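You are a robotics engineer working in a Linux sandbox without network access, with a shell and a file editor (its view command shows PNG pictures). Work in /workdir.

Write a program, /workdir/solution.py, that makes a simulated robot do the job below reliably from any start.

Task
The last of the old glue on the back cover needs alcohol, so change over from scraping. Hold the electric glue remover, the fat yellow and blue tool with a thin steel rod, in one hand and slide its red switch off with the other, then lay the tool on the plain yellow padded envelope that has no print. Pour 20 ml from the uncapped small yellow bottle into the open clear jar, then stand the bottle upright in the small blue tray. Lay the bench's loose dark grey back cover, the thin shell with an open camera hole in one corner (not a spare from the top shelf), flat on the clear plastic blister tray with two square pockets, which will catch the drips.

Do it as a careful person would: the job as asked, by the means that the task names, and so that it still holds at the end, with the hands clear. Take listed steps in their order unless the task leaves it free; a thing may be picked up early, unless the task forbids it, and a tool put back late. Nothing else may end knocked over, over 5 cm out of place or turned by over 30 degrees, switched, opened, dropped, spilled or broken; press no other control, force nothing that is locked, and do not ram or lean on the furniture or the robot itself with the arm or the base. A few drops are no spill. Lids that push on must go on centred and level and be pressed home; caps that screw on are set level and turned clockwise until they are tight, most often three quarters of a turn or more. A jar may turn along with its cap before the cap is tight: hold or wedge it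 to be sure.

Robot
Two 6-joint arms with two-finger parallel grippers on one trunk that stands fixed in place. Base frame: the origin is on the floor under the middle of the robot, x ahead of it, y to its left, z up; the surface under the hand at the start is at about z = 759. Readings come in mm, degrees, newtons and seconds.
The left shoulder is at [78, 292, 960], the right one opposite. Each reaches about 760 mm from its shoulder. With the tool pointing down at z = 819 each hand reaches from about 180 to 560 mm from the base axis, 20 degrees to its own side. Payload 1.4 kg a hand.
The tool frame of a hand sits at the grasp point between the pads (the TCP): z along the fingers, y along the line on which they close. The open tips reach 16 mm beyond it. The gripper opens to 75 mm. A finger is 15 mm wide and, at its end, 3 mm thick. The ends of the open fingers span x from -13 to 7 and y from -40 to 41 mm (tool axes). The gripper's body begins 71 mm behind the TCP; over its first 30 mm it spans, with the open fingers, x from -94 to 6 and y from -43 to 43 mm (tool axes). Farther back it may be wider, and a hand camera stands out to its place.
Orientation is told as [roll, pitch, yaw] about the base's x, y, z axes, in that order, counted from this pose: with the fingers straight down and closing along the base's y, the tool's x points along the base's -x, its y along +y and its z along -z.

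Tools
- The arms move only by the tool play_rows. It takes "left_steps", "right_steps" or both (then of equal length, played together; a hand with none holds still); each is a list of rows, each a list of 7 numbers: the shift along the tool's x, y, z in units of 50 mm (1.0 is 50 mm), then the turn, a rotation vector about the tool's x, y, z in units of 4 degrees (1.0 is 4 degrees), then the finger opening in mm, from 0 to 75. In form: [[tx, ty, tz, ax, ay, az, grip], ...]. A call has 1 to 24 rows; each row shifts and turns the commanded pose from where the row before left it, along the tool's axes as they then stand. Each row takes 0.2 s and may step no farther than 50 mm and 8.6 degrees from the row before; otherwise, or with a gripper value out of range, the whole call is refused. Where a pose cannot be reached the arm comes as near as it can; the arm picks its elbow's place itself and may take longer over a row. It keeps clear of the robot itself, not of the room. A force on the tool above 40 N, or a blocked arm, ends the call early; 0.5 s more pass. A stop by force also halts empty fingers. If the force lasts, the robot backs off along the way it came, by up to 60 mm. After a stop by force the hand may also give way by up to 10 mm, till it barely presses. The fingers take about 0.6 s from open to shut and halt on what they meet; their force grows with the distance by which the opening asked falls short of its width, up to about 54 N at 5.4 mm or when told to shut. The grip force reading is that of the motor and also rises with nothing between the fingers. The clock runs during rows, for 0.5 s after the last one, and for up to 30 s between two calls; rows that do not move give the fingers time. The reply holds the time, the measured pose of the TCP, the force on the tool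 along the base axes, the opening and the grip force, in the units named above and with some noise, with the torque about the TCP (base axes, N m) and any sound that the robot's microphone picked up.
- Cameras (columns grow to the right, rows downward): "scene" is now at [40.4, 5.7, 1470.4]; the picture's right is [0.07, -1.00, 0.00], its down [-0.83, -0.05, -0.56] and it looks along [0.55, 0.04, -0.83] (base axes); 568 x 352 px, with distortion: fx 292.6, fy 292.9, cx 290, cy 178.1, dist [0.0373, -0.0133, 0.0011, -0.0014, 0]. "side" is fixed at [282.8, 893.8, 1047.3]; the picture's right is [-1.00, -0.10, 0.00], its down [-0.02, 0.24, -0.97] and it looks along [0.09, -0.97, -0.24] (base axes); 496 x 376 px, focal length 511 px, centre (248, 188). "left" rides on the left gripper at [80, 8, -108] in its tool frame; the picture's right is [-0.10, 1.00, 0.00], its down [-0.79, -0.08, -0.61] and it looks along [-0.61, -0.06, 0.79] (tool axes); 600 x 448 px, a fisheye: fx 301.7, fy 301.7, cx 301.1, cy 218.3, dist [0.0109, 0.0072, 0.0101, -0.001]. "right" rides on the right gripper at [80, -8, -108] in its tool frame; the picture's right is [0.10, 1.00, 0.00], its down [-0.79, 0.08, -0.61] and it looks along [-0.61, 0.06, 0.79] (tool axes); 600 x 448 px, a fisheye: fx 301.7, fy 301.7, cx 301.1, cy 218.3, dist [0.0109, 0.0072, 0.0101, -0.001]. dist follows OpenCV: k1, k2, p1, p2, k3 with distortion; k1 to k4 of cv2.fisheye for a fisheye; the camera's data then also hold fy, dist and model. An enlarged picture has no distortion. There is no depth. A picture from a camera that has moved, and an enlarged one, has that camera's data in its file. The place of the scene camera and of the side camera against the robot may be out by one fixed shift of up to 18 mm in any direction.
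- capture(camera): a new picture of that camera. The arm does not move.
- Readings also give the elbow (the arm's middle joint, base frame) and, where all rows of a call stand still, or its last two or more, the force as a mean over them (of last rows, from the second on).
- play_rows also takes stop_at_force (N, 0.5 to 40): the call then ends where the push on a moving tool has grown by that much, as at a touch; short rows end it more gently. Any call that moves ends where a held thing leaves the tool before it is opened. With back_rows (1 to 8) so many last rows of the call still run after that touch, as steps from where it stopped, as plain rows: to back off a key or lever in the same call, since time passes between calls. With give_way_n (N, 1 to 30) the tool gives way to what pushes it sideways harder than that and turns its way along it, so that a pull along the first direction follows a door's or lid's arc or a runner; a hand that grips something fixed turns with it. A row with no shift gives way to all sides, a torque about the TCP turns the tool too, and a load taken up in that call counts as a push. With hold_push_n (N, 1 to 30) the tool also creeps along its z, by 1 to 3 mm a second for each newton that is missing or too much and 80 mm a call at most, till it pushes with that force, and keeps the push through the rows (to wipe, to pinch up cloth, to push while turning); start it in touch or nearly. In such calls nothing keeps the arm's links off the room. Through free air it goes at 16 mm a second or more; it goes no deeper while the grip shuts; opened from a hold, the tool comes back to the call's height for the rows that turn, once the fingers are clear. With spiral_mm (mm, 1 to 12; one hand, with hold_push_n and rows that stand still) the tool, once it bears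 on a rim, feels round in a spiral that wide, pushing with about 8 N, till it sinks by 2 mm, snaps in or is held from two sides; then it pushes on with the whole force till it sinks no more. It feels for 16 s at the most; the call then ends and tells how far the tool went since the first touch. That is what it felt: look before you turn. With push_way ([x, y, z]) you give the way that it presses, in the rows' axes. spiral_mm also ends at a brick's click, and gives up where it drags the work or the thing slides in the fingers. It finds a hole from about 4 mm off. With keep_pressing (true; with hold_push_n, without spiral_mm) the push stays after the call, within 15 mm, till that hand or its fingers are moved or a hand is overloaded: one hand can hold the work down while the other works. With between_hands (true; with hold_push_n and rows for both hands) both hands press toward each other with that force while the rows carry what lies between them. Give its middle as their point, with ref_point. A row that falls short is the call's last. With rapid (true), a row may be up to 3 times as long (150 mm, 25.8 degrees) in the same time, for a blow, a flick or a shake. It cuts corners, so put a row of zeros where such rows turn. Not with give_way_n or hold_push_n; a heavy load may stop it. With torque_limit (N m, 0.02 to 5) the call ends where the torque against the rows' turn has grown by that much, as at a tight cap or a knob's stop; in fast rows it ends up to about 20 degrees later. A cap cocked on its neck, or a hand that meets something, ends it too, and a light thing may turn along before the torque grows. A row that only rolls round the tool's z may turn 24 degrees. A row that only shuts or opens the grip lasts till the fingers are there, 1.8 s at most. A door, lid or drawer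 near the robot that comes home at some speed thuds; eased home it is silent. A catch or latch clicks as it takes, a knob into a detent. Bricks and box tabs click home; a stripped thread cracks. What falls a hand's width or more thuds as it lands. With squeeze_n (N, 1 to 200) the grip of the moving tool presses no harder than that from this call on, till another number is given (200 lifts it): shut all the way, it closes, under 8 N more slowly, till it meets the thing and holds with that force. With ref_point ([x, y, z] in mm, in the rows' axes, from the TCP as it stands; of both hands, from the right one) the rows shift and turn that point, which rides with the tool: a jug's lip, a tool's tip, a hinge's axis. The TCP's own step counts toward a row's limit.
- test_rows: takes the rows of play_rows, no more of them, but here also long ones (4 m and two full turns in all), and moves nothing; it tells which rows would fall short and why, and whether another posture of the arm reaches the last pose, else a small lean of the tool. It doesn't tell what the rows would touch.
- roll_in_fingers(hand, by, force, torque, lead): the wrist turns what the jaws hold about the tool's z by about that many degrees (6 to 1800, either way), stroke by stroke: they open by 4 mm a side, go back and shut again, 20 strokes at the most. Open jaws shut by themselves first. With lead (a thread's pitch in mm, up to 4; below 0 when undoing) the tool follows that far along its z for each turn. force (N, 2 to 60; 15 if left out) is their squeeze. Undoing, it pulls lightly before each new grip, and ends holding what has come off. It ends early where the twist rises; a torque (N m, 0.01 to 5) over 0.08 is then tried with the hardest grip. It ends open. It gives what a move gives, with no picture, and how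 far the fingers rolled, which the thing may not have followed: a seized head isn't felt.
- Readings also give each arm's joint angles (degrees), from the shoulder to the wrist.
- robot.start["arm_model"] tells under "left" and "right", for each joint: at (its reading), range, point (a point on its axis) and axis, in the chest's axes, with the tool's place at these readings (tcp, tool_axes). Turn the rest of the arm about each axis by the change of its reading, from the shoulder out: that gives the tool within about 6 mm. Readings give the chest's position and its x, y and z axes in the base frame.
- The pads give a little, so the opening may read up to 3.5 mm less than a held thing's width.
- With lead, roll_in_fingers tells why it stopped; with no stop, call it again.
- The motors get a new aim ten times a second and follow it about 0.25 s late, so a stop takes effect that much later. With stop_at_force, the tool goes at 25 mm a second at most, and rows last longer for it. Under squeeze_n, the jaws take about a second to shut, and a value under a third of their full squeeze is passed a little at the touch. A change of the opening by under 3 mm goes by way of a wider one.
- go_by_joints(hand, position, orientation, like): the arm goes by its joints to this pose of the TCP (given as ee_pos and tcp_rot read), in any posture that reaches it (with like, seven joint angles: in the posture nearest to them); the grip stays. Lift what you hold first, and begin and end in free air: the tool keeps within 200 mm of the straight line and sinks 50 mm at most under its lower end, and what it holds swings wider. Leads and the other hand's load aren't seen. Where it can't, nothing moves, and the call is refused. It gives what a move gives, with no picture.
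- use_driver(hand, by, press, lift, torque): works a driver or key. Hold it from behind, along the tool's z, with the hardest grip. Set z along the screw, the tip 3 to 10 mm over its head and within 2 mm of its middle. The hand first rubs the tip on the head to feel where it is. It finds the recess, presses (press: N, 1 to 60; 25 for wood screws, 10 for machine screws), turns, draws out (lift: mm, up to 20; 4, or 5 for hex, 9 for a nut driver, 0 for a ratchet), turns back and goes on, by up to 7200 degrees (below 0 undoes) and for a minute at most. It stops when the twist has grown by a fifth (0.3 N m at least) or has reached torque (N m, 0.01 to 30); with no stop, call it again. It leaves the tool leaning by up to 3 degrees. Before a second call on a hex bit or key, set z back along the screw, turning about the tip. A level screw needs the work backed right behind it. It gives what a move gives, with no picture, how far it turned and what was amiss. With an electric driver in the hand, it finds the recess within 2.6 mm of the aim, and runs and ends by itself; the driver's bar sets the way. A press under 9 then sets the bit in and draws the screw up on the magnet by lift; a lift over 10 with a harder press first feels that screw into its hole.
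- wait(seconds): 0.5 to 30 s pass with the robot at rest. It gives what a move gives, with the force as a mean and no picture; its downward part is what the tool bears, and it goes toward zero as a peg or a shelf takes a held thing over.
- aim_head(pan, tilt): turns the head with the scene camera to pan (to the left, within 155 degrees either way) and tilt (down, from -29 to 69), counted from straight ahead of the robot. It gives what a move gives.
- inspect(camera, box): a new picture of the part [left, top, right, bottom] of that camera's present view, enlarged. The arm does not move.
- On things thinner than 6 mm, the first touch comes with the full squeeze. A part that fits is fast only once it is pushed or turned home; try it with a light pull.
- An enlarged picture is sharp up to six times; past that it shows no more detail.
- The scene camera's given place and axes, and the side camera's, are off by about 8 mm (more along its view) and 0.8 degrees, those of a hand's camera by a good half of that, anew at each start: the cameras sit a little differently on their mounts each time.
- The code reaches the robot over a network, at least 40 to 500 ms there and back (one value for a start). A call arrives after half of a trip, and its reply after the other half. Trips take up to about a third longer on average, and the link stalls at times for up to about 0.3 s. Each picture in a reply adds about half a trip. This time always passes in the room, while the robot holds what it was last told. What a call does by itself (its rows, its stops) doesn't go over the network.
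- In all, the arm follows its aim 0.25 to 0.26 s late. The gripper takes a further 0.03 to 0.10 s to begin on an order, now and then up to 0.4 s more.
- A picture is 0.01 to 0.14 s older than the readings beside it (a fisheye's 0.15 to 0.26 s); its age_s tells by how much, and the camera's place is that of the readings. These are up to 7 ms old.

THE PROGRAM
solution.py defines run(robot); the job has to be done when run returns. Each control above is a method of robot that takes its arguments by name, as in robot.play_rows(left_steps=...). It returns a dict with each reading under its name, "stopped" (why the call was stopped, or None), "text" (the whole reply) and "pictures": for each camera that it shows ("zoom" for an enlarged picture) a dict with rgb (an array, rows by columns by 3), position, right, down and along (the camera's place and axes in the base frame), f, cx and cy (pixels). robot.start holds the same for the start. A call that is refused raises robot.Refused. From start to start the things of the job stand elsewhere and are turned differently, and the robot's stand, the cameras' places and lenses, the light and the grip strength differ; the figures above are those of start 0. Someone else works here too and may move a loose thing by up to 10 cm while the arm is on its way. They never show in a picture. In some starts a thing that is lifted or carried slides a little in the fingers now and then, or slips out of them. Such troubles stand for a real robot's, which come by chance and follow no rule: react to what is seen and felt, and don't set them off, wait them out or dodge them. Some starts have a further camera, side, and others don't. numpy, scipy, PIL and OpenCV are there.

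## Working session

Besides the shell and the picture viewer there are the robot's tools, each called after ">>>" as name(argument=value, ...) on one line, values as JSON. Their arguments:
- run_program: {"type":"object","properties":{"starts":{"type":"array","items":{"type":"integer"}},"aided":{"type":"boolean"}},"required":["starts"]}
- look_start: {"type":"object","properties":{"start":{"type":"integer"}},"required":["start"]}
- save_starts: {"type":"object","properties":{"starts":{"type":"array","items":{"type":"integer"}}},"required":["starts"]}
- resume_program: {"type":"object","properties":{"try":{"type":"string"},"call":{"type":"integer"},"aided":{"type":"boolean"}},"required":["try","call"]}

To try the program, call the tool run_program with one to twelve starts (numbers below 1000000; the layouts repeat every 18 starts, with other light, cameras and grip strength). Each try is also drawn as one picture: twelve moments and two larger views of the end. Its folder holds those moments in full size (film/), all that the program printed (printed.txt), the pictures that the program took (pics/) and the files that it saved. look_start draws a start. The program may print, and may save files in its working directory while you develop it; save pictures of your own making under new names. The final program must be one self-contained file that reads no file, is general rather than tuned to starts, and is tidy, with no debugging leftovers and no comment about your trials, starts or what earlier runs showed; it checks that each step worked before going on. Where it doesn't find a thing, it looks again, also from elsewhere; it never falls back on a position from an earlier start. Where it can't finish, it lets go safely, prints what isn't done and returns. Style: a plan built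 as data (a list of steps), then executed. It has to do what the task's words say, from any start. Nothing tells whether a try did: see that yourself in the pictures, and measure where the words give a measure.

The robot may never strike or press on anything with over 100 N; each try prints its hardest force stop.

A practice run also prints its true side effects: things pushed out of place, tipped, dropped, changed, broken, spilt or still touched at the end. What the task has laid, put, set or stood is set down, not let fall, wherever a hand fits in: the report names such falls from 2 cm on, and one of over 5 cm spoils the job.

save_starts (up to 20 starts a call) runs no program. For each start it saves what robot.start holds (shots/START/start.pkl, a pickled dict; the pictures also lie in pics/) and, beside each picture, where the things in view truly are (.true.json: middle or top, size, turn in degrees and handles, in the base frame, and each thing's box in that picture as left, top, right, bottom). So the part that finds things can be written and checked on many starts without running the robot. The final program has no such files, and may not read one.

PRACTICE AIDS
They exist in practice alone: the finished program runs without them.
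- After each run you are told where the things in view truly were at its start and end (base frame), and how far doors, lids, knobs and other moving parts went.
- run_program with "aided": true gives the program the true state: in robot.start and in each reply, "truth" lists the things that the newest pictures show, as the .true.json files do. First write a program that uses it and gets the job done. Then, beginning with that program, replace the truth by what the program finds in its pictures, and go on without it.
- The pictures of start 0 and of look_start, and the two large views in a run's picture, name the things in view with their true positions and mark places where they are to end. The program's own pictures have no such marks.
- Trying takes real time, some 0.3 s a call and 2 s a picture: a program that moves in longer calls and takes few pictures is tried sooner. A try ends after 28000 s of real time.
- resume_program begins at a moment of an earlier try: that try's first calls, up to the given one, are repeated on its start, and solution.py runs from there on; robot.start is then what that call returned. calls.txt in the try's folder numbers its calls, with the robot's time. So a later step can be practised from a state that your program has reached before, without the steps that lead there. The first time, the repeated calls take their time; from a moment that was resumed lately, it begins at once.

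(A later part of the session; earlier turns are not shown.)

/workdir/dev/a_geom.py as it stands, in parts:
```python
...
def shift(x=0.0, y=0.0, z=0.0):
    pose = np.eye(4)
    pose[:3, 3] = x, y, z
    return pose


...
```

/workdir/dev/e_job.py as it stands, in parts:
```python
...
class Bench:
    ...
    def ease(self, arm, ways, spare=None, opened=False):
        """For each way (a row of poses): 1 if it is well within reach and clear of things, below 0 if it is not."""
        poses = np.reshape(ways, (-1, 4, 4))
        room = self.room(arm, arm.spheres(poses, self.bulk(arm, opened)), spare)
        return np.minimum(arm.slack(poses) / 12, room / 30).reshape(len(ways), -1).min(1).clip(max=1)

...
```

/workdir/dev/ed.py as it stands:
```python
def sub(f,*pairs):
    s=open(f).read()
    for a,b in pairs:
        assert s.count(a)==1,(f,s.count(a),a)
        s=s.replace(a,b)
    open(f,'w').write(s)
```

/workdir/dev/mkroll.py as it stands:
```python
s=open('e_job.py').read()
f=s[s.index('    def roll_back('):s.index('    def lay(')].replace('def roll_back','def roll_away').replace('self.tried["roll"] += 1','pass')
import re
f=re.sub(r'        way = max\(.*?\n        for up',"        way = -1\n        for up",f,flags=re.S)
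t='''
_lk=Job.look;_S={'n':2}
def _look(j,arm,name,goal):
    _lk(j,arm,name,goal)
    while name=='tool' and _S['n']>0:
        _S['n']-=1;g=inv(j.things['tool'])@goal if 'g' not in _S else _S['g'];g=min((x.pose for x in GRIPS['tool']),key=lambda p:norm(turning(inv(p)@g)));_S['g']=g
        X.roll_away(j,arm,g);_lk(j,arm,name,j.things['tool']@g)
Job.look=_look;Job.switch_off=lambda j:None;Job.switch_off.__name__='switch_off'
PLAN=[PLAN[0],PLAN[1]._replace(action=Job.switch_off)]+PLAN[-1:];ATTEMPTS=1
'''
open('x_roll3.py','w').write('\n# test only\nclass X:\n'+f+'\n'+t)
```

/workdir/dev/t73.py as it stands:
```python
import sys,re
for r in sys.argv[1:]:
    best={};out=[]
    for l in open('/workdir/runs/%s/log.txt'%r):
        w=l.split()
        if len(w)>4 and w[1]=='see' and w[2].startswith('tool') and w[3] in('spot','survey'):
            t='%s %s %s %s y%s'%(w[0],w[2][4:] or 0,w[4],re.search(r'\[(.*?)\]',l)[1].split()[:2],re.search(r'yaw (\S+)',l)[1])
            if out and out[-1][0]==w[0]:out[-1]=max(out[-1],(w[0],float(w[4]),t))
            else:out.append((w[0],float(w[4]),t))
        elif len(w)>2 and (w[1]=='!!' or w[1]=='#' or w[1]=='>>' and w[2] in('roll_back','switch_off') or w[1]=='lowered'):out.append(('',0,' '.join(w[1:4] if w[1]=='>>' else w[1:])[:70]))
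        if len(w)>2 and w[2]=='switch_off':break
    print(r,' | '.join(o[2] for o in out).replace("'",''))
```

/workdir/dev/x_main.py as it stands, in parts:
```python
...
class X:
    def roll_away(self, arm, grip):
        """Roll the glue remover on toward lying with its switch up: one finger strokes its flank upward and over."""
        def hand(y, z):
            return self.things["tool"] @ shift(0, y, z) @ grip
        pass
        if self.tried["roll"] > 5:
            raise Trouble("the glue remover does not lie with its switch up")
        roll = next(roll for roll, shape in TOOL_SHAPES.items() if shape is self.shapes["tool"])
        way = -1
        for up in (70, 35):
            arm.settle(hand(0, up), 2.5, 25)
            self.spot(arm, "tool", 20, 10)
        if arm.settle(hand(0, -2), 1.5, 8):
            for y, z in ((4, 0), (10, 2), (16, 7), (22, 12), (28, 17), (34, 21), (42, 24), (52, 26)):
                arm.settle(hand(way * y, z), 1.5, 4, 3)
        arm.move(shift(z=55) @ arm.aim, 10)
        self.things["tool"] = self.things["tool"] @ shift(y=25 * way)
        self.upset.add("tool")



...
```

>>> run_program(starts=[95,92,99])

```text
start 95: the program ran to its end; ended at 231 s after 100 calls; force stops 0; side effects: driver silver was pushed out of place; picture: runs/033_start95/film.png
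truly, at the start (base frame, mm): electric glue remover middle [533.0, 179.0, 772.0], turned -38.0 degrees; glue remover switch middle [532.0, 179.0, 787.0], slid to 6.0 (shut 0.0, open 6.0); wide padded envelope middle [410.0, 338.0, 761.0], turned -59.0 degrees; yellow needle bottle middle [325.0, -120.0, 806.0], turned -22.0 degrees; alcohol jar middle [389.0, -3.0, 791.0], turned 6.0 degrees; screw tray middle [281.0, 7.0, 765.0], turned 104.0 degrees; phone back cover middle [256.0, -235.0, 760.0], turned 169.0 degrees; two-pocket blister tray middle [400.0, -277.0, 761.0], turned 168.0 degrees; charging cable middle [535.0, -351.0, 762.0]; needle cap middle [450.0, 450.0, 783.0], turned -90.0 degrees; replacement screen middle [608.0, -207.0, 761.0], turned -29.0 degrees; screwdriver swivel middle [592.0, 169.0, 768.0], turned to 0.0 degrees (shut 0.0, open 360.0); clamping rubber band middle [645.0, -295.0, 766.0]; rubber-banded phone middle [645.0, -295.0, 766.0], turned -24.0 degrees; jar lid middle [450.0, 550.0, 765.0], turned -90.0 degrees; glue remover rod middle [594.0, 131.0, 773.0], turned to 42996.6 degrees (shut 0.0, open 360.0)
truly, at the end (base frame, mm): electric glue remover middle [531.0, 170.0, 772.0], turned -2.0 degrees; glue remover switch middle [530.0, 170.0, 787.0], slid to 6.0 (shut 0.0, open 6.0); wide padded envelope middle [410.0, 338.0, 761.0], turned -59.0 degrees; yellow needle bottle middle [325.0, -120.0, 806.0], turned -22.0 degrees; alcohol jar middle [389.0, -3.0, 791.0], turned 6.0 degrees; screw tray middle [281.0, 7.0, 765.0], turned 104.0 degrees; phone back cover middle [256.0, -235.0, 760.0], turned 169.0 degrees; two-pocket blister tray middle [400.0, -277.0, 761.0], turned 168.0 degrees; needle cap middle [450.0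, 450.0, 783.0], turned -90.0 degrees; jar lid middle [450.0, 550.0, 765.0], turned -90.0 degrees; charging cable middle [535.0, -351.0, 762.0]; solder reel middle [622.0, 600.0, 771.0], turned -90.0 degrees
truly, parts that move: glue remover switch slides from 0 (shut) to 6 (open) mm: 6 at the start, 6 to 6 on the way, 6 at the end; screwdriver swivel turns from 0 (shut) to 360 (open) degrees: 0 at the start, -0.1 to 1.6 on the way, -0.1 at the end; glue remover rod turns from 0 (shut) to 360 (open) degrees: 42996.6 at the start, 42996.6 to 1.27165e+06 on the way, 1.27165e+06 at the end

start 92: the program ran to its end; ended at 223 s after 105 calls; force stops 0; side effects: none; picture: runs/033_start92/film.png
truly, at the start (base frame, mm): electric glue remover middle [583.0, 179.0, 772.0], turned -38.0 degrees; glue remover switch middle [582.0, 179.0, 787.0], slid to 6.0 (shut 0.0, open 6.0); wide padded envelope middle [360.0, 312.0, 761.0], turned -32.0 degrees; yellow needle bottle middle [357.0, -78.0, 806.0], turned -57.0 degrees; alcohol jar middle [413.0, 49.0, 791.0], turned -117.0 degrees; screw tray middle [277.0, 31.0, 765.0], turned 13.0 degrees; phone back cover middle [305.0, -244.0, 760.0], turned -28.0 degrees; two-pocket blister tray middle [451.0, -220.0, 761.0], turned 178.0 degrees; needle cap middle [500.0, 450.0, 783.0], turned -90.0 degrees; charging cable middle [585.0, -351.0, 762.0]; jar lid middle [500.0, 550.0, 765.0], turned -90.0 degrees; screwdriver swivel middle [642.0, 169.0, 768.0], turned to 0.0 degrees (shut 0.0, open 360.0); replacement screen middle [658.0, -207.0, 761.0], turned -29.0 degrees; glue remover rod middle [644.0, 131.0, 773.0], turned to 41972.1 degrees (shut 0.0, open 360.0); clamping rubber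 band middle [695.0, -295.0, 766.0]; rubber-banded phone middle [695.0, -295.0, 766.0], turned -24.0 degrees
truly, at the end (base frame, mm): electric glue remover middle [584.0, 168.0, 772.0], turned -17.0 degrees; glue remover switch middle [583.0, 169.0, 787.0], slid to 6.0 (shut 0.0, open 6.0); wide padded envelope middle [360.0, 312.0, 761.0], turned -32.0 degrees; yellow needle bottle middle [357.0, -78.0, 806.0], turned -57.0 degrees; alcohol jar middle [413.0, 49.0, 791.0], turned -117.0 degrees; screw tray middle [277.0, 31.0, 765.0], turned 13.0 degrees; phone back cover middle [305.0, -244.0, 760.0], turned -28.0 degrees; two-pocket blister tray middle [451.0, -220.0, 761.0], turned 178.0 degrees; needle cap middle [500.0, 450.0, 783.0], turned -90.0 degrees; jar lid middle [500.0, 550.0, 765.0], turned -90.0 degrees; charging cable middle [585.0, -351.0, 762.0]
truly, parts that move: glue remover switch slides from 0 (shut) to 6 (open) mm: 6 at the start, 6 to 6 on the way, 6 at the end; screwdriver swivel turns from 0 (shut) to 360 (open) degrees: 0 at the start, -0.1 to 0 on the way, -0.1 at the end; glue remover rod turns from 0 (shut) to 360 (open) degrees: 41972.1 at the start, 41972.1 to 1.22691e+06 on the way, 1.22691e+06 at the end; charging port slides from 0 (shut) to 0 (open) mm: -0 at the start, -0 to -0 on the way, -0 at the end

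start 99: the program ran to its end; ended at 245 s after 126 calls; force stops 0; side effects: driver silver was pushed out of place; picture: runs/033_start99/film.png
truly, at the start (base frame, mm): electric glue remover middle [683.0, 79.0, 772.0], turned -38.0 degrees; wide padded envelope middle [460.0, 213.0, 761.0], turned -100.0 degrees; yellow needle bottle middle [502.0, -18.0, 806.0], turned 50.0 degrees; alcohol jar middle [445.0, 62.0, 791.0], turned 2.0 degrees; screw tray middle [408.0, -36.0, 765.0], turned -106.0 degrees; phone back cover middle [414.0, -352.0, 760.0], turned -43.0 degrees; two-pocket blister tray middle [579.0, -328.0, 761.0], turned -6.0 degrees; charging cable middle [686.0, -451.0, 764.0]; charging plug middle [696.0, -149.0, 767.0], turned -9.0 degrees; replacement screen middle [758.0, -307.0, 761.0], turned -29.0 degrees; charging board middle [752.0, -195.0, 761.0], turned -94.0 degrees; opened phone middle [711.0, -52.0, 766.0], turned -9.0 degrees; red silicone mat top [788.0, -75.0, 762.0], turned -90.0 degrees; jar lid middle [600.0, 450.0, 765.0], turned -90.0 degrees; clamping rubber band middle [795.0, -395.0, 766.0]; rubber-banded phone middle [795.0, -395.0, 766.0], turned -24.0 degrees
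truly, at the end (base frame, mm): electric glue remover middle [684.0, 72.0, 772.0], turned -4.0 degrees; glue remover switch middle [683.0, 72.0, 787.0], slid to 6.0 (shut 0.0, open 6.0); wide padded envelope middle [460.0, 213.0, 761.0], turned -100.0 degrees; yellow needle bottle middle [502.0, -18.0, 806.0], turned 50.0 degrees; alcohol jar middle [445.0, 62.0, 791.0], turned 2.0 degrees; screw tray middle [408.0, -36.0, 765.0], turned -106.0 degrees; phone back cover middle [414.0, -352.0, 760.0], turned -43.0 degrees; two-pocket blister tray middle [579.0, -328.0, 761.0], turned -6.0 degrees; jar lid middle [600.0, 450.0, 765.0], turned -90.0 degrees; needle cap middle [600.0, 350.0, 783.0], turned -90.0 degrees
truly, parts that move: glue remover switch slides from 0 (shut) to 6 (open) mm: 6 at the start, 6 to 6 on the way, 6 at the end; screwdriver swivel turns from 0 (shut) to 360 (open) degrees: 0 at the start, -0.1 to 4.8 on the way, -0.1 at the end; glue remover rod turns from 0 (shut) to 360 (open) degrees: 274151 at the start, 274151 to 1.34532e+06 on the way, 1.34532e+06 at the end; charging port slides from 0 (shut) to 0 (open) mm: -0 at the start, -0 to -0 on the way, -0 at the end
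```

```bash
cd /workdir/dev && cat dbg.py | head -60; sed -n '/see tool/,$p' ../runs/033_start92/log.txt | cut -c1-170 | sed -n 8,60p
```

```text
import sys, pickle, time, traceback, inspect as _i
np.set_printoptions(suppress=True,precision=1,linewidth=200)
LOG=[];TRUTH={};_F=open('log.txt','w');VIEWS=[];_T0=time.time()
def log(*a): print(len(LOG),*a,file=_F,flush=True)
_call=Link.call
def _logged(self,control,**a):
    r=_call(self,control,**a)
    LOG.append((control,a,{k:v for k,v in r.items() if k!='pictures'},{c:{k:v for k,v in p.items() if k!='rgb'} for c,p in r.get('pictures',{}).items()},dict((k,v) for k,v in self.reading.items() if k not in('pictures','truth','text','arm_model'))))
    extra=[l for l in r['text'].split('\n') if l.split(':')[0] not in r or l.startswith('sound')] if control=='play_rows' else []
    if r['stopped'] or extra: log('  #',control,r['stopped'],extra)
    return r
Link.call=_logged
_follow=Arm.follow
def _f(a,path,opening=None,**o):
    ok=_follow(a,path,opening,**o);r=a.link.reading
    log('   mv',a.name[0],[f.function for f in _i.stack(0)[1:4] if f.function not in('move','w')][0],len(path),'at',place(a.pose),'lag',place(a.pose)-place(a.aim),turning(a.pose@inv(a.aim)),'F',r[a.name+'_contact_force'],'w',a.width,r[a.name+'_finger_force'],'t',r['t'])
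    return ok
Arm.follow=_f
def _name(s): return next((k for k,v in [*SHAPES.items(),*(('tool%d'%r,t) for r,t in TOOL_SHAPES.items())] if v is s),'jar' if s.height==64 else 'fingers')
_merit=Shape.merit;_find=Shape.find;_in=[0]
def _save(s,view,P,m,guess=None):
    n=_name(s);im=np.ascontiguousarray((view.rgb[:,:,::-1]*255*(.6+.4*view.clear[...,None])).astype(np.uint8))
    for u in view.pixels(s.dots(P,view)[:,:3]): cv2.circle(im,tuple(int(x*8) for x in np.clip(u,-1e3,1e4)),7,(0,255,0),-1,cv2.LINE_AA,3)
    cv2.putText(im,'%s %.2f'%(n,m),(5,40),0,.7,(0,255,255),2);cv2.imwrite('v%03d_%s.jpg'%(len(LOG),n),im,[1,80])
    who=[f.function for f in _i.stack(0)[2:9] if f.function not in('match','<genexpr>','w','<lambda>')]
    VIEWS.append(dict(n=len(LOG),name=n,pose=view.pose,focal=view.focal,centre=view.centre,P=P,m=m,guess=guess,who=who,gain=getattr(view,'gain',None),clear=cv2.imencode('.png',(view.clear*255).astype(np.uint8))[1]))
    log('see',n,who[0],'%.2f'%m,place(P),'tilt',P[:2,2]*57.3,'yaw %.1f'%heading(P),'' if guess is None else ('d',np.round(place(P)-place(guess),1).tolist()))
def _m(s,view,P):
    m=_merit(s,view,P)
    if not _in[0] and sys._getframe(1).f_code.co_name!='rank':_save(s,view,P,m)
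    return m
def _fd(s,view,guess,*a,**k):
    _in[0]=1;P,m=_find(s,view,guess,*a,**k);_in[0]=0;_save(s,view,P,m,guess);return P,m
Shape.merit=_m;Shape.find=_fd
_view=Camera.view
def _v(c,*p):
    v=_view(c,*p);v.gain=c.gain;return v
Camera.view=_v
def _wrap(n):
    f=getattr(Job,n)
    def w(j,*a,**k):
        log('>>',n,[x if isinstance(x,(str,int,list)) else getattr(x,'name','') for x in a],'cpu %.0f wall %.0f'%(time.process_time(),time.time()-_T0))
        try: r=f(j,*a,**k)
        except Exception as e:
            log('!!',n,repr(e))
            if not isinstance(e,Trouble):log(traceback.format_exc())
            if n in('take','lay','switch_off','pour'):print(len(LOG),n,e)
            raise
        if n=='check_hold' and j.held:G=inv(j.seat);log('   grip',place(G),'z',G[:3,2]*57.3,'y',G[:3,1]*57.3)
        return r
    setattr(Job,n,w)
for _n in('take','approach','lay','switch_off','pour','survey','check_hold','look','park','meter','sweep','roll_back','clear_away','prepare'):_wrap(_n)
PLAN=[s._replace(action=getattr(Job,s.action.__name__)) for s in PLAN]
_ss=Job.see_switch
def _s2(j,*a):
    t,s=_ss(j,*a);log('switch',str(s)[0],'tip',place(inv(t)@a[0].pose@shift(z=16)));return t,s
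Job.see_switch=_s2
_ll=Job.lamp_lit
def _l3(j,p,t):
16    mv l settle 3 at [560.6 202.4 868.4] lag [-0.   3.2  5.1] [ 0.2 -0.6  0.3] F [-0.7, 1.0, 0.8] w 51.8 0.0 t 53.1
17    mv l settle 1 at [559.9 197.5 857.7] lag [-0.6  3.1  3.4] [ 0.2 -0.5  0.2] F [-6.5, 0.9, 0.5] w 51.8 0.0 t 54.0
18 see tool spot 0.98 [581.7 180.4 767.6] tilt [0.6 0.1] yaw -40.2 ('d', [-0.1, 1.5, -0.8])
19    mv l settle 2 at [562.  196.5 829.3] lag [0.3 1.  6.5] [ 0.3 -0.7  0. ] F [-5.6, 0.0, 2.2] w 51.8 0.0 t 57.0
20    mv l settle 1 at [562.  197.2 821.3] lag [ 0.9 -0.2  4.3] [ 0.2 -0.4 -0. ] F [-4.4, 1.1, 1.9] w 51.8 0.0 t 57.8
21 see tool spot 0.97 [582.5 181.4 766. ] tilt [0.1 0.1] yaw -40.2 ('d', [-0.2, 0.8, -1.8])
22    mv l settle 5 at [563.5 198.3 789.3] lag [ 3.1 -1.2  5.8] [ 0.3 -0.5 -0.1] F [-1.3, -0.2, 2.0] w 51.8 0.1 t 61.8
23    mv l settle 1 at [560.8 199.2 784.1] lag [ 2.4 -1.4  5.4] [ 0.4 -0.5 -0.1] F [0.9, -0.5, 2.5] w 51.8 0.0 t 62.6
24    mv l settle 1 at [558.2 198.7 781.7] lag [1.7 0.5 1.3] [ 0.4 -0.2 -0.1] F [0.1, 0.4, 0.2] w 51.8 0.1 t 63.4
25    mv l settle 2 at [557.5 196.9 781.1] lag [ 0.5  0.7 -3.2] [0.3 0.3 0.1] F [-1.8, 0.9, 0.8] w 51.8 0.0 t 64.4
26    mv l settle 2 at [557.6 196.5 781.6] lag [-0.4  0.6 -7.2] [0.3 0.5 0.2] F [3.1, 0.1, -1.8] w 51.8 0.1 t 65.4
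27    mv l settle 2 at [556.  192.9 788.4] lag [ 0.5  1.1 -6.2] [ 0.2  0.4 -0. ] F [6.1, -0.2, -2.9] w 51.8 0.1 t 66.4
28    mv l settle 1 at [554.3 192.1 788.4] lag [-0.2  1.2 -5.8] [ 0.1  0.5 -0.2] F [5.1, 0.5, -1.7] w 51.8 0.3 t 67.2
29    mv l settle 2 at [551.8 189.7 791.4] lag [ 0.4  3.1 -7. ] [ 0.2  0.6 -0.3] F [4.9, -0.3, -2.6] w 51.8 0.2 t 68.2
30    mv l settle 1 at [550.7 187.6 792.8] lag [ 0.   3.1 -7. ] [0.2 0.7 0.1] F [7.5, -0.3, -2.2] w 51.8 0.2 t 69.2
31    mv l settle 2 at [548.5 183.4 798.7] lag [ 1.1  3.3 -5.8] [0.1 0.5 0.1] F [4.9, 1.1, -0.9] w 51.8 0.1 t 70.2
32    mv l settle 1 at [547.3 182.5 798.4] lag [ 1.2  3.  -5.5] [ 0.1  0.4 -0. ] F [4.9, 0.1, -1.8] w 51.8 0.3 t 71.0
33    mv l settle 2 at [544.3 178.2 802.5] lag [ 1.8  2.6 -5.6] [ 0.1  0.2 -0.2] F [4.0, 0.1, -1.3] w 51.8 0.1 t 72.0
34    mv l settle 2 at [539.2 172.  807. ] lag [ 1.2  0.6 -5.2] [ 0.1  0.2 -0.2] F [5.9, -1.1, -2.3] w 51.8 0.1 t 73.0
35    mv l settle 1 at [538.7 172.7 806.5] lag [ 0.6 -0.2 -5.7] [ 0.1  0.3 -0.2] F [4.4, -0.9, -2.3] w 51.8 0.1 t 73.8
36    mv l settle 2 at [534.8 170.  810.3] lag [ 0.7  1.9 -5.1] [ 0.   0.4 -0.2] F [8.1, -0.9, -1.7] w 51.8 0.0 t 74.8
37    mv l settle 1 at [534.  167.8 809.8] lag [ 0.5  1.9 -5.3] [ 0.   0.5 -0.2] F [4.8, 1.3, -2.2] w 51.8 0.0 t 75.6
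38    mv l settle 3 at [528.  161.3 810.4] lag [ 0.1  2.6 -6.7] [ 0.   1.1 -0.3] F [5.8, -1.1, -1.0] w 51.8 0.0 t 76.8
39    mv l settle 1 at [527.  159.2 812.1] lag [-0.6  1.9 -6.5] [ 0.2  1.1 -0.1] F [4.0, -0.3, -1.9] w 51.8 0.0 t 77.6
40    mv l roll_away 6 at [524.3 157.5 863.8] lag [-3.3  0.2 -9.8] [ 0.2  1.1 -0.1] F [0.2, 1.2, -1.7] w 51.8 0.0 t 79.4
41    mv l travel 1 at [545.1 178.9 882.7] lag [-0.  -1.6  6.7] [ 0.1 -1.   0.1] F [-7.3, 0.2, 0.0] w 51.8 0.1 t 80.2
42 see tool-150 spot 0.25 [576.8 178.5 766.9] tilt [-1.3  2.7] yaw -26.7 ('d', [10.3, 16.1, 0.9])
42 see tool-120 spot 0.29 [587.9 165.1 747.6] tilt [-1.1  0.5] yaw -27.0 ('d', [21.3, 2.7, -18.4])
42 see tool-90 spot 0.21 [613.4 156.5 760.9] tilt [-0.1  0. ] yaw 139.4 ('d', [46.9, -5.9, -5.1])
42 see tool-60 spot 0.27 [570.7 184.5 771.4] tilt [-2.2  0.2] yaw -23.6 ('d', [4.1, 22.1, 5.4])
42 see tool-30 spot 0.61 [579.5 178.8 765.4] tilt [-1.6 -1.6] yaw -25.6 ('d', [13.0, 16.4, -0.6])
42 see tool spot 0.99 [579.5 178.1 767.1] tilt [-0.5 -0.1] yaw -25.5 ('d', [13.0, 15.7, 1.0])
42 see tool30 spot 0.52 [576.6 178.9 767.7] tilt [-1.9  2.2] yaw -26.6 ('d', [10.0, 16.5, 1.7])
42 see tool60 spot 0.51 [583.5 180.8 755. ] tilt [-2.8 -3. ] yaw -25.8 ('d', [16.9, 18.4, -11.0])
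42 see tool90 spot 0.54 [574.7 186.1 762.8] tilt [ 1.1 -1.1] yaw -24.6 ('d', [8.1, 23.7, -3.2])
42 see tool120 spot 0.48 [594.9 172.6 744.9] tilt [-0.6  5.6] yaw -25.6 ('d', [28.4, 10.2, -21.2])
42 see tool150 spot 0.37 [532.3 198.8 768.2] tilt [-1.8  2. ] yaw 157.5 ('d', [-34.3, 36.4, 2.2])
42 see tool180 spot 0.36 [532.9 200.9 768.9] tilt [0.4 0.5] yaw 153.6 ('d', [-33.7, 38.5, 2.9])
43    mv l settle 2 at [552.3 189.1 857.6] lag [-0.2 -1.3  4.9] [-0.1 -0.3 -0.4] F [-3.5, 1.3, 0.8] w 51.8 0.1 t 111.3
44    mv l settle 1 at [554.3 190.9 857.2] lag [ 0.9 -0.3  5.2] [-0.2 -0.3 -0.7] F [0.4, 0.4, 1.6] w 51.8 0.0 t 112.2
45 see tool spot 0.99 [577.7 176.5 767. ] tilt [1.1 0.6] yaw -27.1 ('d', [-0.8, -1.4, 0.3])
46    mv l settle 2 at [554.1 191.  827.4] lag [0.5 0.4 6.8] [ 0.2 -0.7  0.2] F [-0.9, 0.6, 1.4] w 51.8 0.2 t 115.9
47    mv l settle 1 at [551.9 190.2 819. ] lag [-2.2  0.3  2.9] [ 0.3 -0.1  0.5] F [-6.2, 1.1, 0.8] w 51.8 0.0 t 116.7
48    mv l settle 1 at [555.2 188.7 821.1] lag [-1.3 -1.2  1.9] [ 0.1 -0.1  0.4] F [-9.2, 0.7, 0.5] w 51.8 0.0 t 117.5
49 see tool spot 0.97 [579.5 178.1 766.7] tilt [0.2 0.2] yaw -27.3 ('d', [0.0, 0.7, -0.7])
50    mv l settle 5 at [558.6 189.5 793.2] lag [ 2.4 -2.5  6.8] [ 0.1 -0.6  0.4] F [0.3, 0.2, 1.4] w 51.8 0.1 t 121.5
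51    mv l settle 2 at [555.1 192.2 784.9] lag [ 2.3 -1.3  6.1] [ 0.1 -0.6  0.2] F [0.1, -0.7, 1.7] w 51.8 0.1 t 122.5
52    mv l settle 2 at [553.1 189.9 783.4] lag [2.1 0.6 2.9] [ 0.2 -0.5 -0.1] F [1.7, -1.1, 1.1] w 51.8 0.0 t 123.5
53    mv l settle 1 at [552.2 188.5 783.3] lag [ 1.3  1.3 -0.2] [ 0.2 -0.2 -0.2] F [0.4, 0.4, -0.3] w 51.8 0.1 t 124.3
54    mv l settle 1 at [552.  187.3 783.7] lag [ 0.3  0.9 -2.8] [ 0.   0.1 -0. ] F [3.2, -0.5, -2.4] w 51.8 0.1 t 125.1
55    mv l settle 2 at [549.9 183.6 784.4] lag [-0.2  1.8 -6.7] [-0.1  0.5 -0.2] F [4.5, -1.4, -1.9] w 51.8 0.0 t 126.1
56    mv l settle 2 at [549.8 181.7 787.9] lag [-0.6  1.2 -7.1] [ 0.2  0.7 -0.1] F [8.0, 0.5, -3.7] w 51.8 0.0 t 127.2
57    mv l settle 2 at [549.1 178.9 793.9] lag [ 0.7  2.7 -6.3] [0.5 0.4 0.1] F [6.9, -0.2, -3.0] w 51.8 0.1 t 128.3
```

```bash
cd /workdir/dev && python - <<'E'
from ed import sub
sub('e_job.py',('return self.things["tool"] @ shift(0, y, z) @ grip','return self.things["tool"] @ shift(26, y, z) @ grip'),
('((4, 0), (10, 2), (16, 7), (22, 12), (28, 17), (34, 21), (42, 24), (52, 26))','((6, -2), (14, 1), (22, 6), (30, 11), (38, 16), (46, 20), (56, 24))'))
E
python mkroll.py; cat f_plan.py x_roll3.py > x_main.py; sh mk.sh x_main.py dbg.py; grep -n "def roll_back" -A22 e_job.py
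```

```text
413:    def roll_back(self, arm, grip):
414-        """Roll the glue remover on toward lying with its switch up: one finger strokes its flank upward and over."""
415-        def hand(y, z):
416-            return self.things["tool"] @ shift(26, y, z) @ grip
417-        self.tried["roll"] += 1
418-        if self.tried["roll"] > 5:
419-            raise Trouble("the glue remover does not lie with its switch up")
420-        roll = next(roll for roll, shape in TOOL_SHAPES.items() if shape is self.shapes["tool"])
421-        way = max([np.sign(roll)] if roll < 180 else [-1, 1], key=lambda way: self.ease(arm, [[hand(60 * way, 0)]], "tool"))
422-        for up in (70, 35):
423-            arm.settle(hand(0, up), 2.5, 25)
424-            self.spot(arm, "tool", 20, 10)
425-        if arm.settle(hand(0, -2), 1.5, 8):
426-            for y, z in ((6, -2), (14, 1), (22, 6), (30, 11), (38, 16), (46, 20), (56, 24)):
427-                arm.settle(hand(way * y, z), 1.5, 4, 3)
428-        arm.move(shift(z=55) @ arm.aim, 10)
429-        self.things["tool"] = self.things["tool"] @ shift(y=25 * way)
430-        self.upset.add("tool")
431-
432-    def lay(self, name, target):
433-        """Set the held thing down on the target, let go, and see that it lies there."""
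434-        self.need(target)
435-        arm, support = self.hand, SUPPORTS[target]
```

>>> run_program(starts=[95,92])

```text
start 95: the program ran to its end; ended at 379 s after 178 calls; force stops 0; side effects: none; picture: runs/034_start95/film.png
truly, at the start (base frame, mm): electric glue remover middle [533.0, 179.0, 772.0], turned -38.0 degrees; glue remover switch middle [532.0, 179.0, 787.0], slid to 6.0 (shut 0.0, open 6.0); wide padded envelope middle [410.0, 338.0, 761.0], turned -59.0 degrees; yellow needle bottle middle [325.0, -120.0, 806.0], turned -22.0 degrees; alcohol jar middle [389.0, -3.0, 791.0], turned 6.0 degrees; screw tray middle [281.0, 7.0, 765.0], turned 104.0 degrees; phone back cover middle [256.0, -235.0, 760.0], turned 169.0 degrees; two-pocket blister tray middle [400.0, -277.0, 761.0], turned 168.0 degrees; charging cable middle [535.0, -351.0, 762.0]; needle cap middle [450.0, 450.0, 783.0], turned -90.0 degrees; replacement screen middle [608.0, -207.0, 761.0], turned -29.0 degrees; screwdriver swivel middle [592.0, 169.0, 768.0], turned to 0.0 degrees (shut 0.0, open 360.0); clamping rubber band middle [645.0, -295.0, 766.0]; rubber-banded phone middle [645.0, -295.0, 766.0], turned -24.0 degrees; jar lid middle [450.0, 550.0, 765.0], turned -90.0 degrees; glue remover rod middle [594.0, 131.0, 773.0], turned to 42996.6 degrees (shut 0.0, open 360.0)
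truly, at the end (base frame, mm): electric glue remover middle [487.0, 174.0, 772.0], turned 25.0 degrees; glue remover switch middle [486.0, 173.0, 786.0], slid to 6.0 (shut 0.0, open 6.0); wide padded envelope middle [410.0, 338.0, 761.0], turned -59.0 degrees; yellow needle bottle middle [325.0, -120.0, 806.0], turned -22.0 degrees; alcohol jar middle [388.0, -3.0, 791.0], turned 6.0 degrees; screw tray middle [281.0, 7.0, 765.0], turned 104.0 degrees; phone back cover middle [256.0, -235.0, 760.0], turned 169.0 degrees; two-pocket blister tray middle [400.0, -277.0, 761.0], turned 168.0 degrees; needle cap middle [450.0, 450.0, 783.0], turned -90.0 degrees; jar lid middle [450.0, 550.0, 765.0], turned -90.0 degrees; charging cable middle [535.0, -351.0, 762.0]; solder reel middle [622.0, 600.0, 771.0], turned -90.0 degrees; glue remover rod middle [557.0, 206.0, 773.0], turned to 2087527.9 degrees (shut 0.0, open 360.0)
truly, parts that move: glue remover switch slides from 0 (shut) to 6 (open) mm: 6 at the start, 5.9 to 6 on the way, 6 at the end; screwdriver swivel turns from 0 (shut) to 360 (open) degrees: 0 at the start, 0 to 0 on the way, 0 at the end; glue remover rod turns from 0 (shut) to 360 (open) degrees: 42996.6 at the start, 42996.6 to 2.08753e+06 on the way, 2.08753e+06 at the end; charging port slides from 0 (shut) to 0 (open) mm: -0.1 at the start, -0.1 to -0.1 on the way, -0.1 at the end

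start 92: the program ran to its end; ended at 377 s after 173 calls; force stops 0; side effects: none; picture: runs/034_start92/film.png
truly, at the start (base frame, mm): electric glue remover middle [583.0, 179.0, 772.0], turned -38.0 degrees; glue remover switch middle [582.0, 179.0, 787.0], slid to 6.0 (shut 0.0, open 6.0); wide padded envelope middle [360.0, 312.0, 761.0], turned -32.0 degrees; yellow needle bottle middle [357.0, -78.0, 806.0], turned -57.0 degrees; alcohol jar middle [413.0, 49.0, 791.0], turned -117.0 degrees; screw tray middle [277.0, 31.0, 765.0], turned 13.0 degrees; phone back cover middle [305.0, -244.0, 760.0], turned -28.0 degrees; two-pocket blister tray middle [451.0, -220.0, 761.0], turned 178.0 degrees; needle cap middle [500.0, 450.0, 783.0], turned -90.0 degrees; charging cable middle [585.0, -351.0, 762.0]; jar lid middle [500.0, 550.0, 765.0], turned -90.0 degrees; screwdriver swivel middle [642.0, 169.0, 768.0], turned to 0.0 degrees (shut 0.0, open 360.0); replacement screen middle [658.0, -207.0, 761.0], turned -29.0 degrees; glue remover rod middle [644.0, 131.0, 773.0], turned to 41972.1 degrees (shut 0.0, open 360.0); clamping rubber band middle [695.0, -295.0, 766.0]; rubber-banded phone middle [695.0, -295.0, 766.0], turned -24.0 degrees
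truly, at the end (base frame, mm): electric glue remover middle [528.0, 170.0, 771.0], turned 37.0 degrees; glue remover switch middle [527.0, 170.0, 786.0], slid to 6.0 (shut 0.0, open 6.0); wide padded envelope middle [360.0, 312.0, 761.0], turned -32.0 degrees; yellow needle bottle middle [357.0, -78.0, 806.0], turned -57.0 degrees; alcohol jar middle [413.0, 49.0, 791.0], turned -117.0 degrees; screw tray middle [277.0, 31.0, 765.0], turned 13.0 degrees; phone back cover middle [305.0, -244.0, 760.0], turned -28.0 degrees; two-pocket blister tray middle [451.0, -220.0, 761.0], turned 178.0 degrees; needle cap middle [500.0, 450.0, 783.0], turned -90.0 degrees; jar lid middle [500.0, 550.0, 765.0], turned -90.0 degrees; charging cable middle [585.0, -351.0, 762.0]
truly, parts that move: glue remover switch slides from 0 (shut) to 6 (open) mm: 6 at the start, 6 to 6 on the way, 6 at the end; screwdriver swivel turns from 0 (shut) to 360 (open) degrees: 0 at the start, 0 to 0 on the way, 0 at the end; glue remover rod turns from 0 (shut) to 360 (open) degrees: 41972.1 at the start, 41972.1 to 2.05485e+06 on the way, 2.05485e+06 at the end; charging port slides from 0 (shut) to 0 (open) mm: -0.1 at the start, -0.1 to -0.1 on the way, -0.1 at the end
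```

```bash
cd /workdir/dev && python t73.py 034_start95 034_start92 2>&1 | cut -c1-1300
```

```text
034_start95 13 0 0.80 [529.9, 179.7] y-37.5 | 15 0 0.99 [538.8, 179.5] y-37.7 | 19 0 0.99 [533., 176.3] y-37.7 | 22 0 0.97 [532.5, 176.2] y-37.5 | 47 90 0.89 [516.4, 141.] y1.3 | 50 90 0.99 [517.7, 135.] y2.4 | 53 90 0.88 [514.6, 134.3] y3.2 | 76 150 0.86 [525.6, 106.1] y55.7 | >> roll_back [left, | 80 150 0.99 [520., 101.4] y58.9 | 87 150 0.86 [523.2, 106.7] y59.3 | 111 150 0.97 [502.1, 127.5] y32.5 | >> roll_back [left, | 115 150 0.98 [506.7, 133.1] y31.9 | 121 150 0.85 [502.3, 131.6] y31.9 | 146 0 0.98 [474.8, 171.1] y32.3 | 150 0 0.95 [474.5, 168.7] y32.4 | 153 0 0.89 [474.9, 168.] y32.3 | >> switch_off []
034_start92 13 0 0.82 [583.1, 170.1] y-38.1 | 15 0 0.99 [584.8, 176.7] y-40.3 | 18 0 0.99 [584.7, 179.6] y-40.4 | 21 0 0.93 [584.3, 180.8] y-40.1 | 43 60 0.91 [563., 148.1] y-4.2 | 46 60 0.98 [560.9, 149.4] y-3.2 | 51 60 0.78 [563.4, 146.1] y-3.4 | 77 150 0.84 [567.8, 108.9] y46.8 | >> roll_back [left, | 81 150 0.97 [566.1, 124.2] y48.9 | 84 150 0.82 [569.7, 123.5] y48.7 | 107 90 0.99 [544.1, 154.3] y32.7 | >> roll_back [left, | 113 90 0.90 [541.7, 149.7] y32.5 | 116 90 0.63 [540.7, 152.4] y33.2 | 138 0 0.98 [522.7, 169.] y35.3 | 142 0 0.97 [526.6, 172.] y35.5 | 146 0 0.79 [526.9, 170.3] y35.0 | >> switch_off []
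```

```bash
cd /workdir/dev && python - <<'E'
from ed import sub
sub('e_job.py',('shift(26, y, z) @ grip','shift(36, y, z) @ grip'),
('((6, -2), (14, 1), (22, 6), (30, 11), (38, 16), (46, 20), (56, 24))','((6, -2), (14, 1), (22, 6), (30, 11), (38, 16), (46, 21), (52, 28))'),
('''        way = max([np.sign(roll)] if roll < 180 else [-1, 1], key=lambda way: self.ease(arm, [[hand(60 * way, 0)]], "tool"))
''','''        ways = [np.sign(roll)] if roll < 180 else [-1, 1]
        way = ways[self.ease(arm, [[hand(60 * way, 0)] for way in ways], "tool").argmax()]
'''),
('self.things["tool"] @ shift(y=25 * way)','self.things["tool"] @ shift(y=32 * way)'))
E
sed -i 's/r.        way = max\\(.\*?\\n        for up./r"        ways = .*?\\n        for up"/' mkroll.py; grep -n "re.sub" mkroll.py; python mkroll.py; cat f_plan.py x_roll3.py > x_main.py; sh mk.sh x_main.py dbg.py; sed -n 4,22p x_roll3.py
```

```text
4:f=re.sub(r"        ways = .*?\n        for up","        way = -1\n        for up",f,flags=re.S)
    def roll_away(self, arm, grip):
        """Roll the glue remover on toward lying with its switch up: one finger strokes its flank upward and over."""
        def hand(y, z):
            return self.things["tool"] @ shift(36, y, z) @ grip
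        pass
        if self.tried["roll"] > 5:
            raise Trouble("the glue remover does not lie with its switch up")
        roll = next(roll for roll, shape in TOOL_SHAPES.items() if shape is self.shapes["tool"])
        way = -1
        for up in (70, 35):
            arm.settle(hand(0, up), 2.5, 25)
            self.spot(arm, "tool", 20, 10)
        if arm.settle(hand(0, -2), 1.5, 8):
            for y, z in ((6, -2), (14, 1), (22, 6), (30, 11), (38, 16), (46, 21), (52, 28)):
                arm.settle(hand(way * y, z), 1.5, 4, 3)
        arm.move(shift(z=55) @ arm.aim, 10)
        self.things["tool"] = self.things["tool"] @ shift(y=32 * way)
        self.upset.add("tool")
```

>>> run_program(starts=[95,97,99])

```text
start 95: the program ran to its end; ended at 241 s after 107 calls; force stops 0; side effects: none; picture: runs/035_start95/film.png
truly, at the start (base frame, mm): electric glue remover middle [533.0, 179.0, 772.0], turned -38.0 degrees; glue remover switch middle [532.0, 179.0, 787.0], slid to 6.0 (shut 0.0, open 6.0); wide padded envelope middle [410.0, 338.0, 761.0], turned -59.0 degrees; yellow needle bottle middle [325.0, -120.0, 806.0], turned -22.0 degrees; alcohol jar middle [389.0, -3.0, 791.0], turned 6.0 degrees; screw tray middle [281.0, 7.0, 765.0], turned 104.0 degrees; phone back cover middle [256.0, -235.0, 760.0], turned 169.0 degrees; two-pocket blister tray middle [400.0, -277.0, 761.0], turned 168.0 degrees; charging cable middle [535.0, -351.0, 762.0]; needle cap middle [450.0, 450.0, 783.0], turned -90.0 degrees; replacement screen middle [608.0, -207.0, 761.0], turned -29.0 degrees; screwdriver swivel middle [592.0, 169.0, 768.0], turned to 0.0 degrees (shut 0.0, open 360.0); clamping rubber band middle [645.0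, -295.0, 766.0]; rubber-banded phone middle [645.0, -295.0, 766.0], turned -24.0 degrees; jar lid middle [450.0, 550.0, 765.0], turned -90.0 degrees; glue remover rod middle [594.0, 131.0, 773.0], turned to 42996.6 degrees (shut 0.0, open 360.0)
truly, at the end (base frame, mm): electric glue remover middle [515.0, 109.0, 779.0], turned -18.0 degrees; glue remover switch middle [513.0, 110.0, 793.0], slid to 6.0 (shut 0.0, open 6.0); wide padded envelope middle [410.0, 338.0, 761.0], turned -59.0 degrees; yellow needle bottle middle [325.0, -120.0, 806.0], turned -22.0 degrees; alcohol jar middle [389.0, -3.0, 791.0], turned 6.0 degrees; screw tray middle [281.0, 7.0, 765.0], turned 104.0 degrees; phone back cover middle [256.0, -235.0, 760.0], turned 169.0 degrees; two-pocket blister tray middle [396.0, -279.0, 761.0], turned 169.0 degrees; needle cap middle [450.0, 450.0, 783.0], turned -90.0 degrees; jar lid middle [450.0, 550.0, 765.0], turned -90.0 degrees; charging cable middle [534.0, -353.0, 762.0]; solder reel middle [622.0, 600.0, 771.0], turned -90.0 degrees
truly, parts that move: glue remover switch slides from 0 (shut) to 6 (open) mm: 6 at the start, 6 to 6 on the way, 6 at the end; screwdriver swivel turns from 0 (shut) to 360 (open) degrees: 0 at the start, 0 to 0 on the way, 0 at the end; glue remover rod turns from 0 (shut) to 360 (open) degrees: 42996.6 at the start, 42996.6 to 1.32731e+06 on the way, 1.32731e+06 at the end; charging port slides from 0 (shut) to 0 (open) mm: -0.1 at the start, -0.1 to -0.1 on the way, -0.1 at the end

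start 97: the program ran to its end; ended at 251 s after 126 calls; force stops 0; side effects: none; picture: runs/035_start97/film.png
truly, at the start (base frame, mm): electric glue remover middle [633.0, 229.0, 772.0], turned -38.0 degrees; wide padded envelope middle [422.0, 407.0, 761.0], turned -51.0 degrees; yellow needle bottle middle [352.0, 24.0, 806.0], turned -68.0 degrees; alcohol jar middle [516.0, 210.0, 791.0], turned -64.0 degrees; screw tray middle [362.0, 143.0, 765.0], turned 140.0 degrees; phone back cover middle [350.0, -132.0, 760.0], turned -75.0 degrees; two-pocket blister tray middle [503.0, -211.0, 761.0], turned -8.0 degrees; charging cable middle [635.0, -301.0, 762.0]; replacement screen middle [708.0, -157.0, 761.0], turned -29.0 degrees; clamping rubber band middle [745.0, -245.0, 766.0]; rubber-banded phone middle [745.0, -245.0, 766.0], turned -24.0 degrees; glue tube cap middle [780.0, -380.0, 773.0], turned -90.0 degrees; charging plug middle [646.0, 1.0, 767.0], turned -9.0 degrees; charging board middle [702.0, -45.0, 761.0], turned -94.0 degrees; needle cap middle [550.0, 500.0, 783.0], turned -90.0 degrees; SIM card middle [712.0, -20.0, 762.0], turned -82.0 degrees
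truly, at the end (base frame, mm): electric glue remover middle [603.0, 167.0, 774.0], turned 42.0 degrees; glue remover switch middle [603.0, 167.0, 789.0], slid to 6.0 (shut 0.0, open 6.0); wide padded envelope middle [422.0, 407.0, 761.0], turned -51.0 degrees; yellow needle bottle middle [352.0, 24.0, 806.0], turned -68.0 degrees; alcohol jar middle [516.0, 210.0, 791.0], turned -64.0 degrees; screw tray middle [362.0, 143.0, 765.0], turned 140.0 degrees; phone back cover middle [350.0, -132.0, 760.0], turned -75.0 degrees; two-pocket blister tray middle [503.0, -211.0, 761.0], turned -8.0 degrees; needle cap middle [550.0, 500.0, 783.0], turned -90.0 degrees; jar lid middle [550.0, 600.0, 765.0], turned -90.0 degrees
truly, parts that move: glue remover switch slides from 0 (shut) to 6 (open) mm: 6 at the start, 6 to 6 on the way, 6 at the end; screwdriver swivel turns from 0 (shut) to 360 (open) degrees: 0 at the start, 0 to 0 on the way, 0 at the end; glue remover rod turns from 0 (shut) to 360 (open) degrees: 272102 at the start, 272102 to 1.37471e+06 on the way, 1.37471e+06 at the end; charging port slides from 0 (shut) to 0 (open) mm: -0 at the start, -0.1 to -0 on the way, -0.1 at the end

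start 99: the program ran to its end; ended at 196 s after 76 calls; force stops 0; side effects: none; picture: runs/035_start99/film.png
truly, at the start (base frame, mm): electric glue remover middle [683.0, 79.0, 772.0], turned -38.0 degrees; wide padded envelope middle [460.0, 213.0, 761.0], turned -100.0 degrees; yellow needle bottle middle [502.0, -18.0, 806.0], turned 50.0 degrees; alcohol jar middle [445.0, 62.0, 791.0], turned 2.0 degrees; screw tray middle [408.0, -36.0, 765.0], turned -106.0 degrees; phone back cover middle [414.0, -352.0, 760.0], turned -43.0 degrees; two-pocket blister tray middle [579.0, -328.0, 761.0], turned -6.0 degrees; charging cable middle [686.0, -451.0, 764.0]; charging plug middle [696.0, -149.0, 767.0], turned -9.0 degrees; replacement screen middle [758.0, -307.0, 761.0], turned -29.0 degrees; charging board middle [752.0, -195.0, 761.0], turned -94.0 degrees; opened phone middle [711.0, -52.0, 766.0], turned -9.0 degrees; red silicone mat top [788.0, -75.0, 762.0], turned -90.0 degrees; jar lid middle [600.0, 450.0, 765.0], turned -90.0 degrees; clamping rubber band middle [795.0, -395.0, 766.0]; rubber-banded phone middle [795.0, -395.0, 766.0], turned -24.0 degrees
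truly, at the end (base frame, mm): electric glue remover middle [687.0, 76.0, 772.0], turned -36.0 degrees; glue remover switch middle [686.0, 77.0, 787.0], slid to 6.0 (shut 0.0, open 6.0); wide padded envelope middle [460.0, 213.0, 761.0], turned -100.0 degrees; yellow needle bottle middle [502.0, -18.0, 806.0], turned 50.0 degrees; alcohol jar middle [445.0, 62.0, 791.0], turned 2.0 degrees; screw tray middle [408.0, -36.0, 765.0], turned -106.0 degrees; phone back cover middle [414.0, -352.0, 760.0], turned -43.0 degrees; two-pocket blister tray middle [579.0, -328.0, 761.0], turned -6.0 degrees; jar lid middle [600.0, 450.0, 765.0], turned -90.0 degrees; needle cap middle [600.0, 350.0, 783.0], turned -90.0 degrees
truly, parts that move: glue remover switch slides from 0 (shut) to 6 (open) mm: 6 at the start, 6 to 6 on the way, 6 at the end; screwdriver swivel turns from 0 (shut) to 360 (open) degrees: 0 at the start, 0 to 0 on the way, 0 at the end; glue remover rod turns from 0 (shut) to 360 (open) degrees: 274852 at the start, 274852 to 1.08516e+06 on the way, 1.08516e+06 at the end; charging port slides from 0 (shut) to 0 (open) mm: -0 at the start, -0 to -0 on the way, -0 at the end
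```

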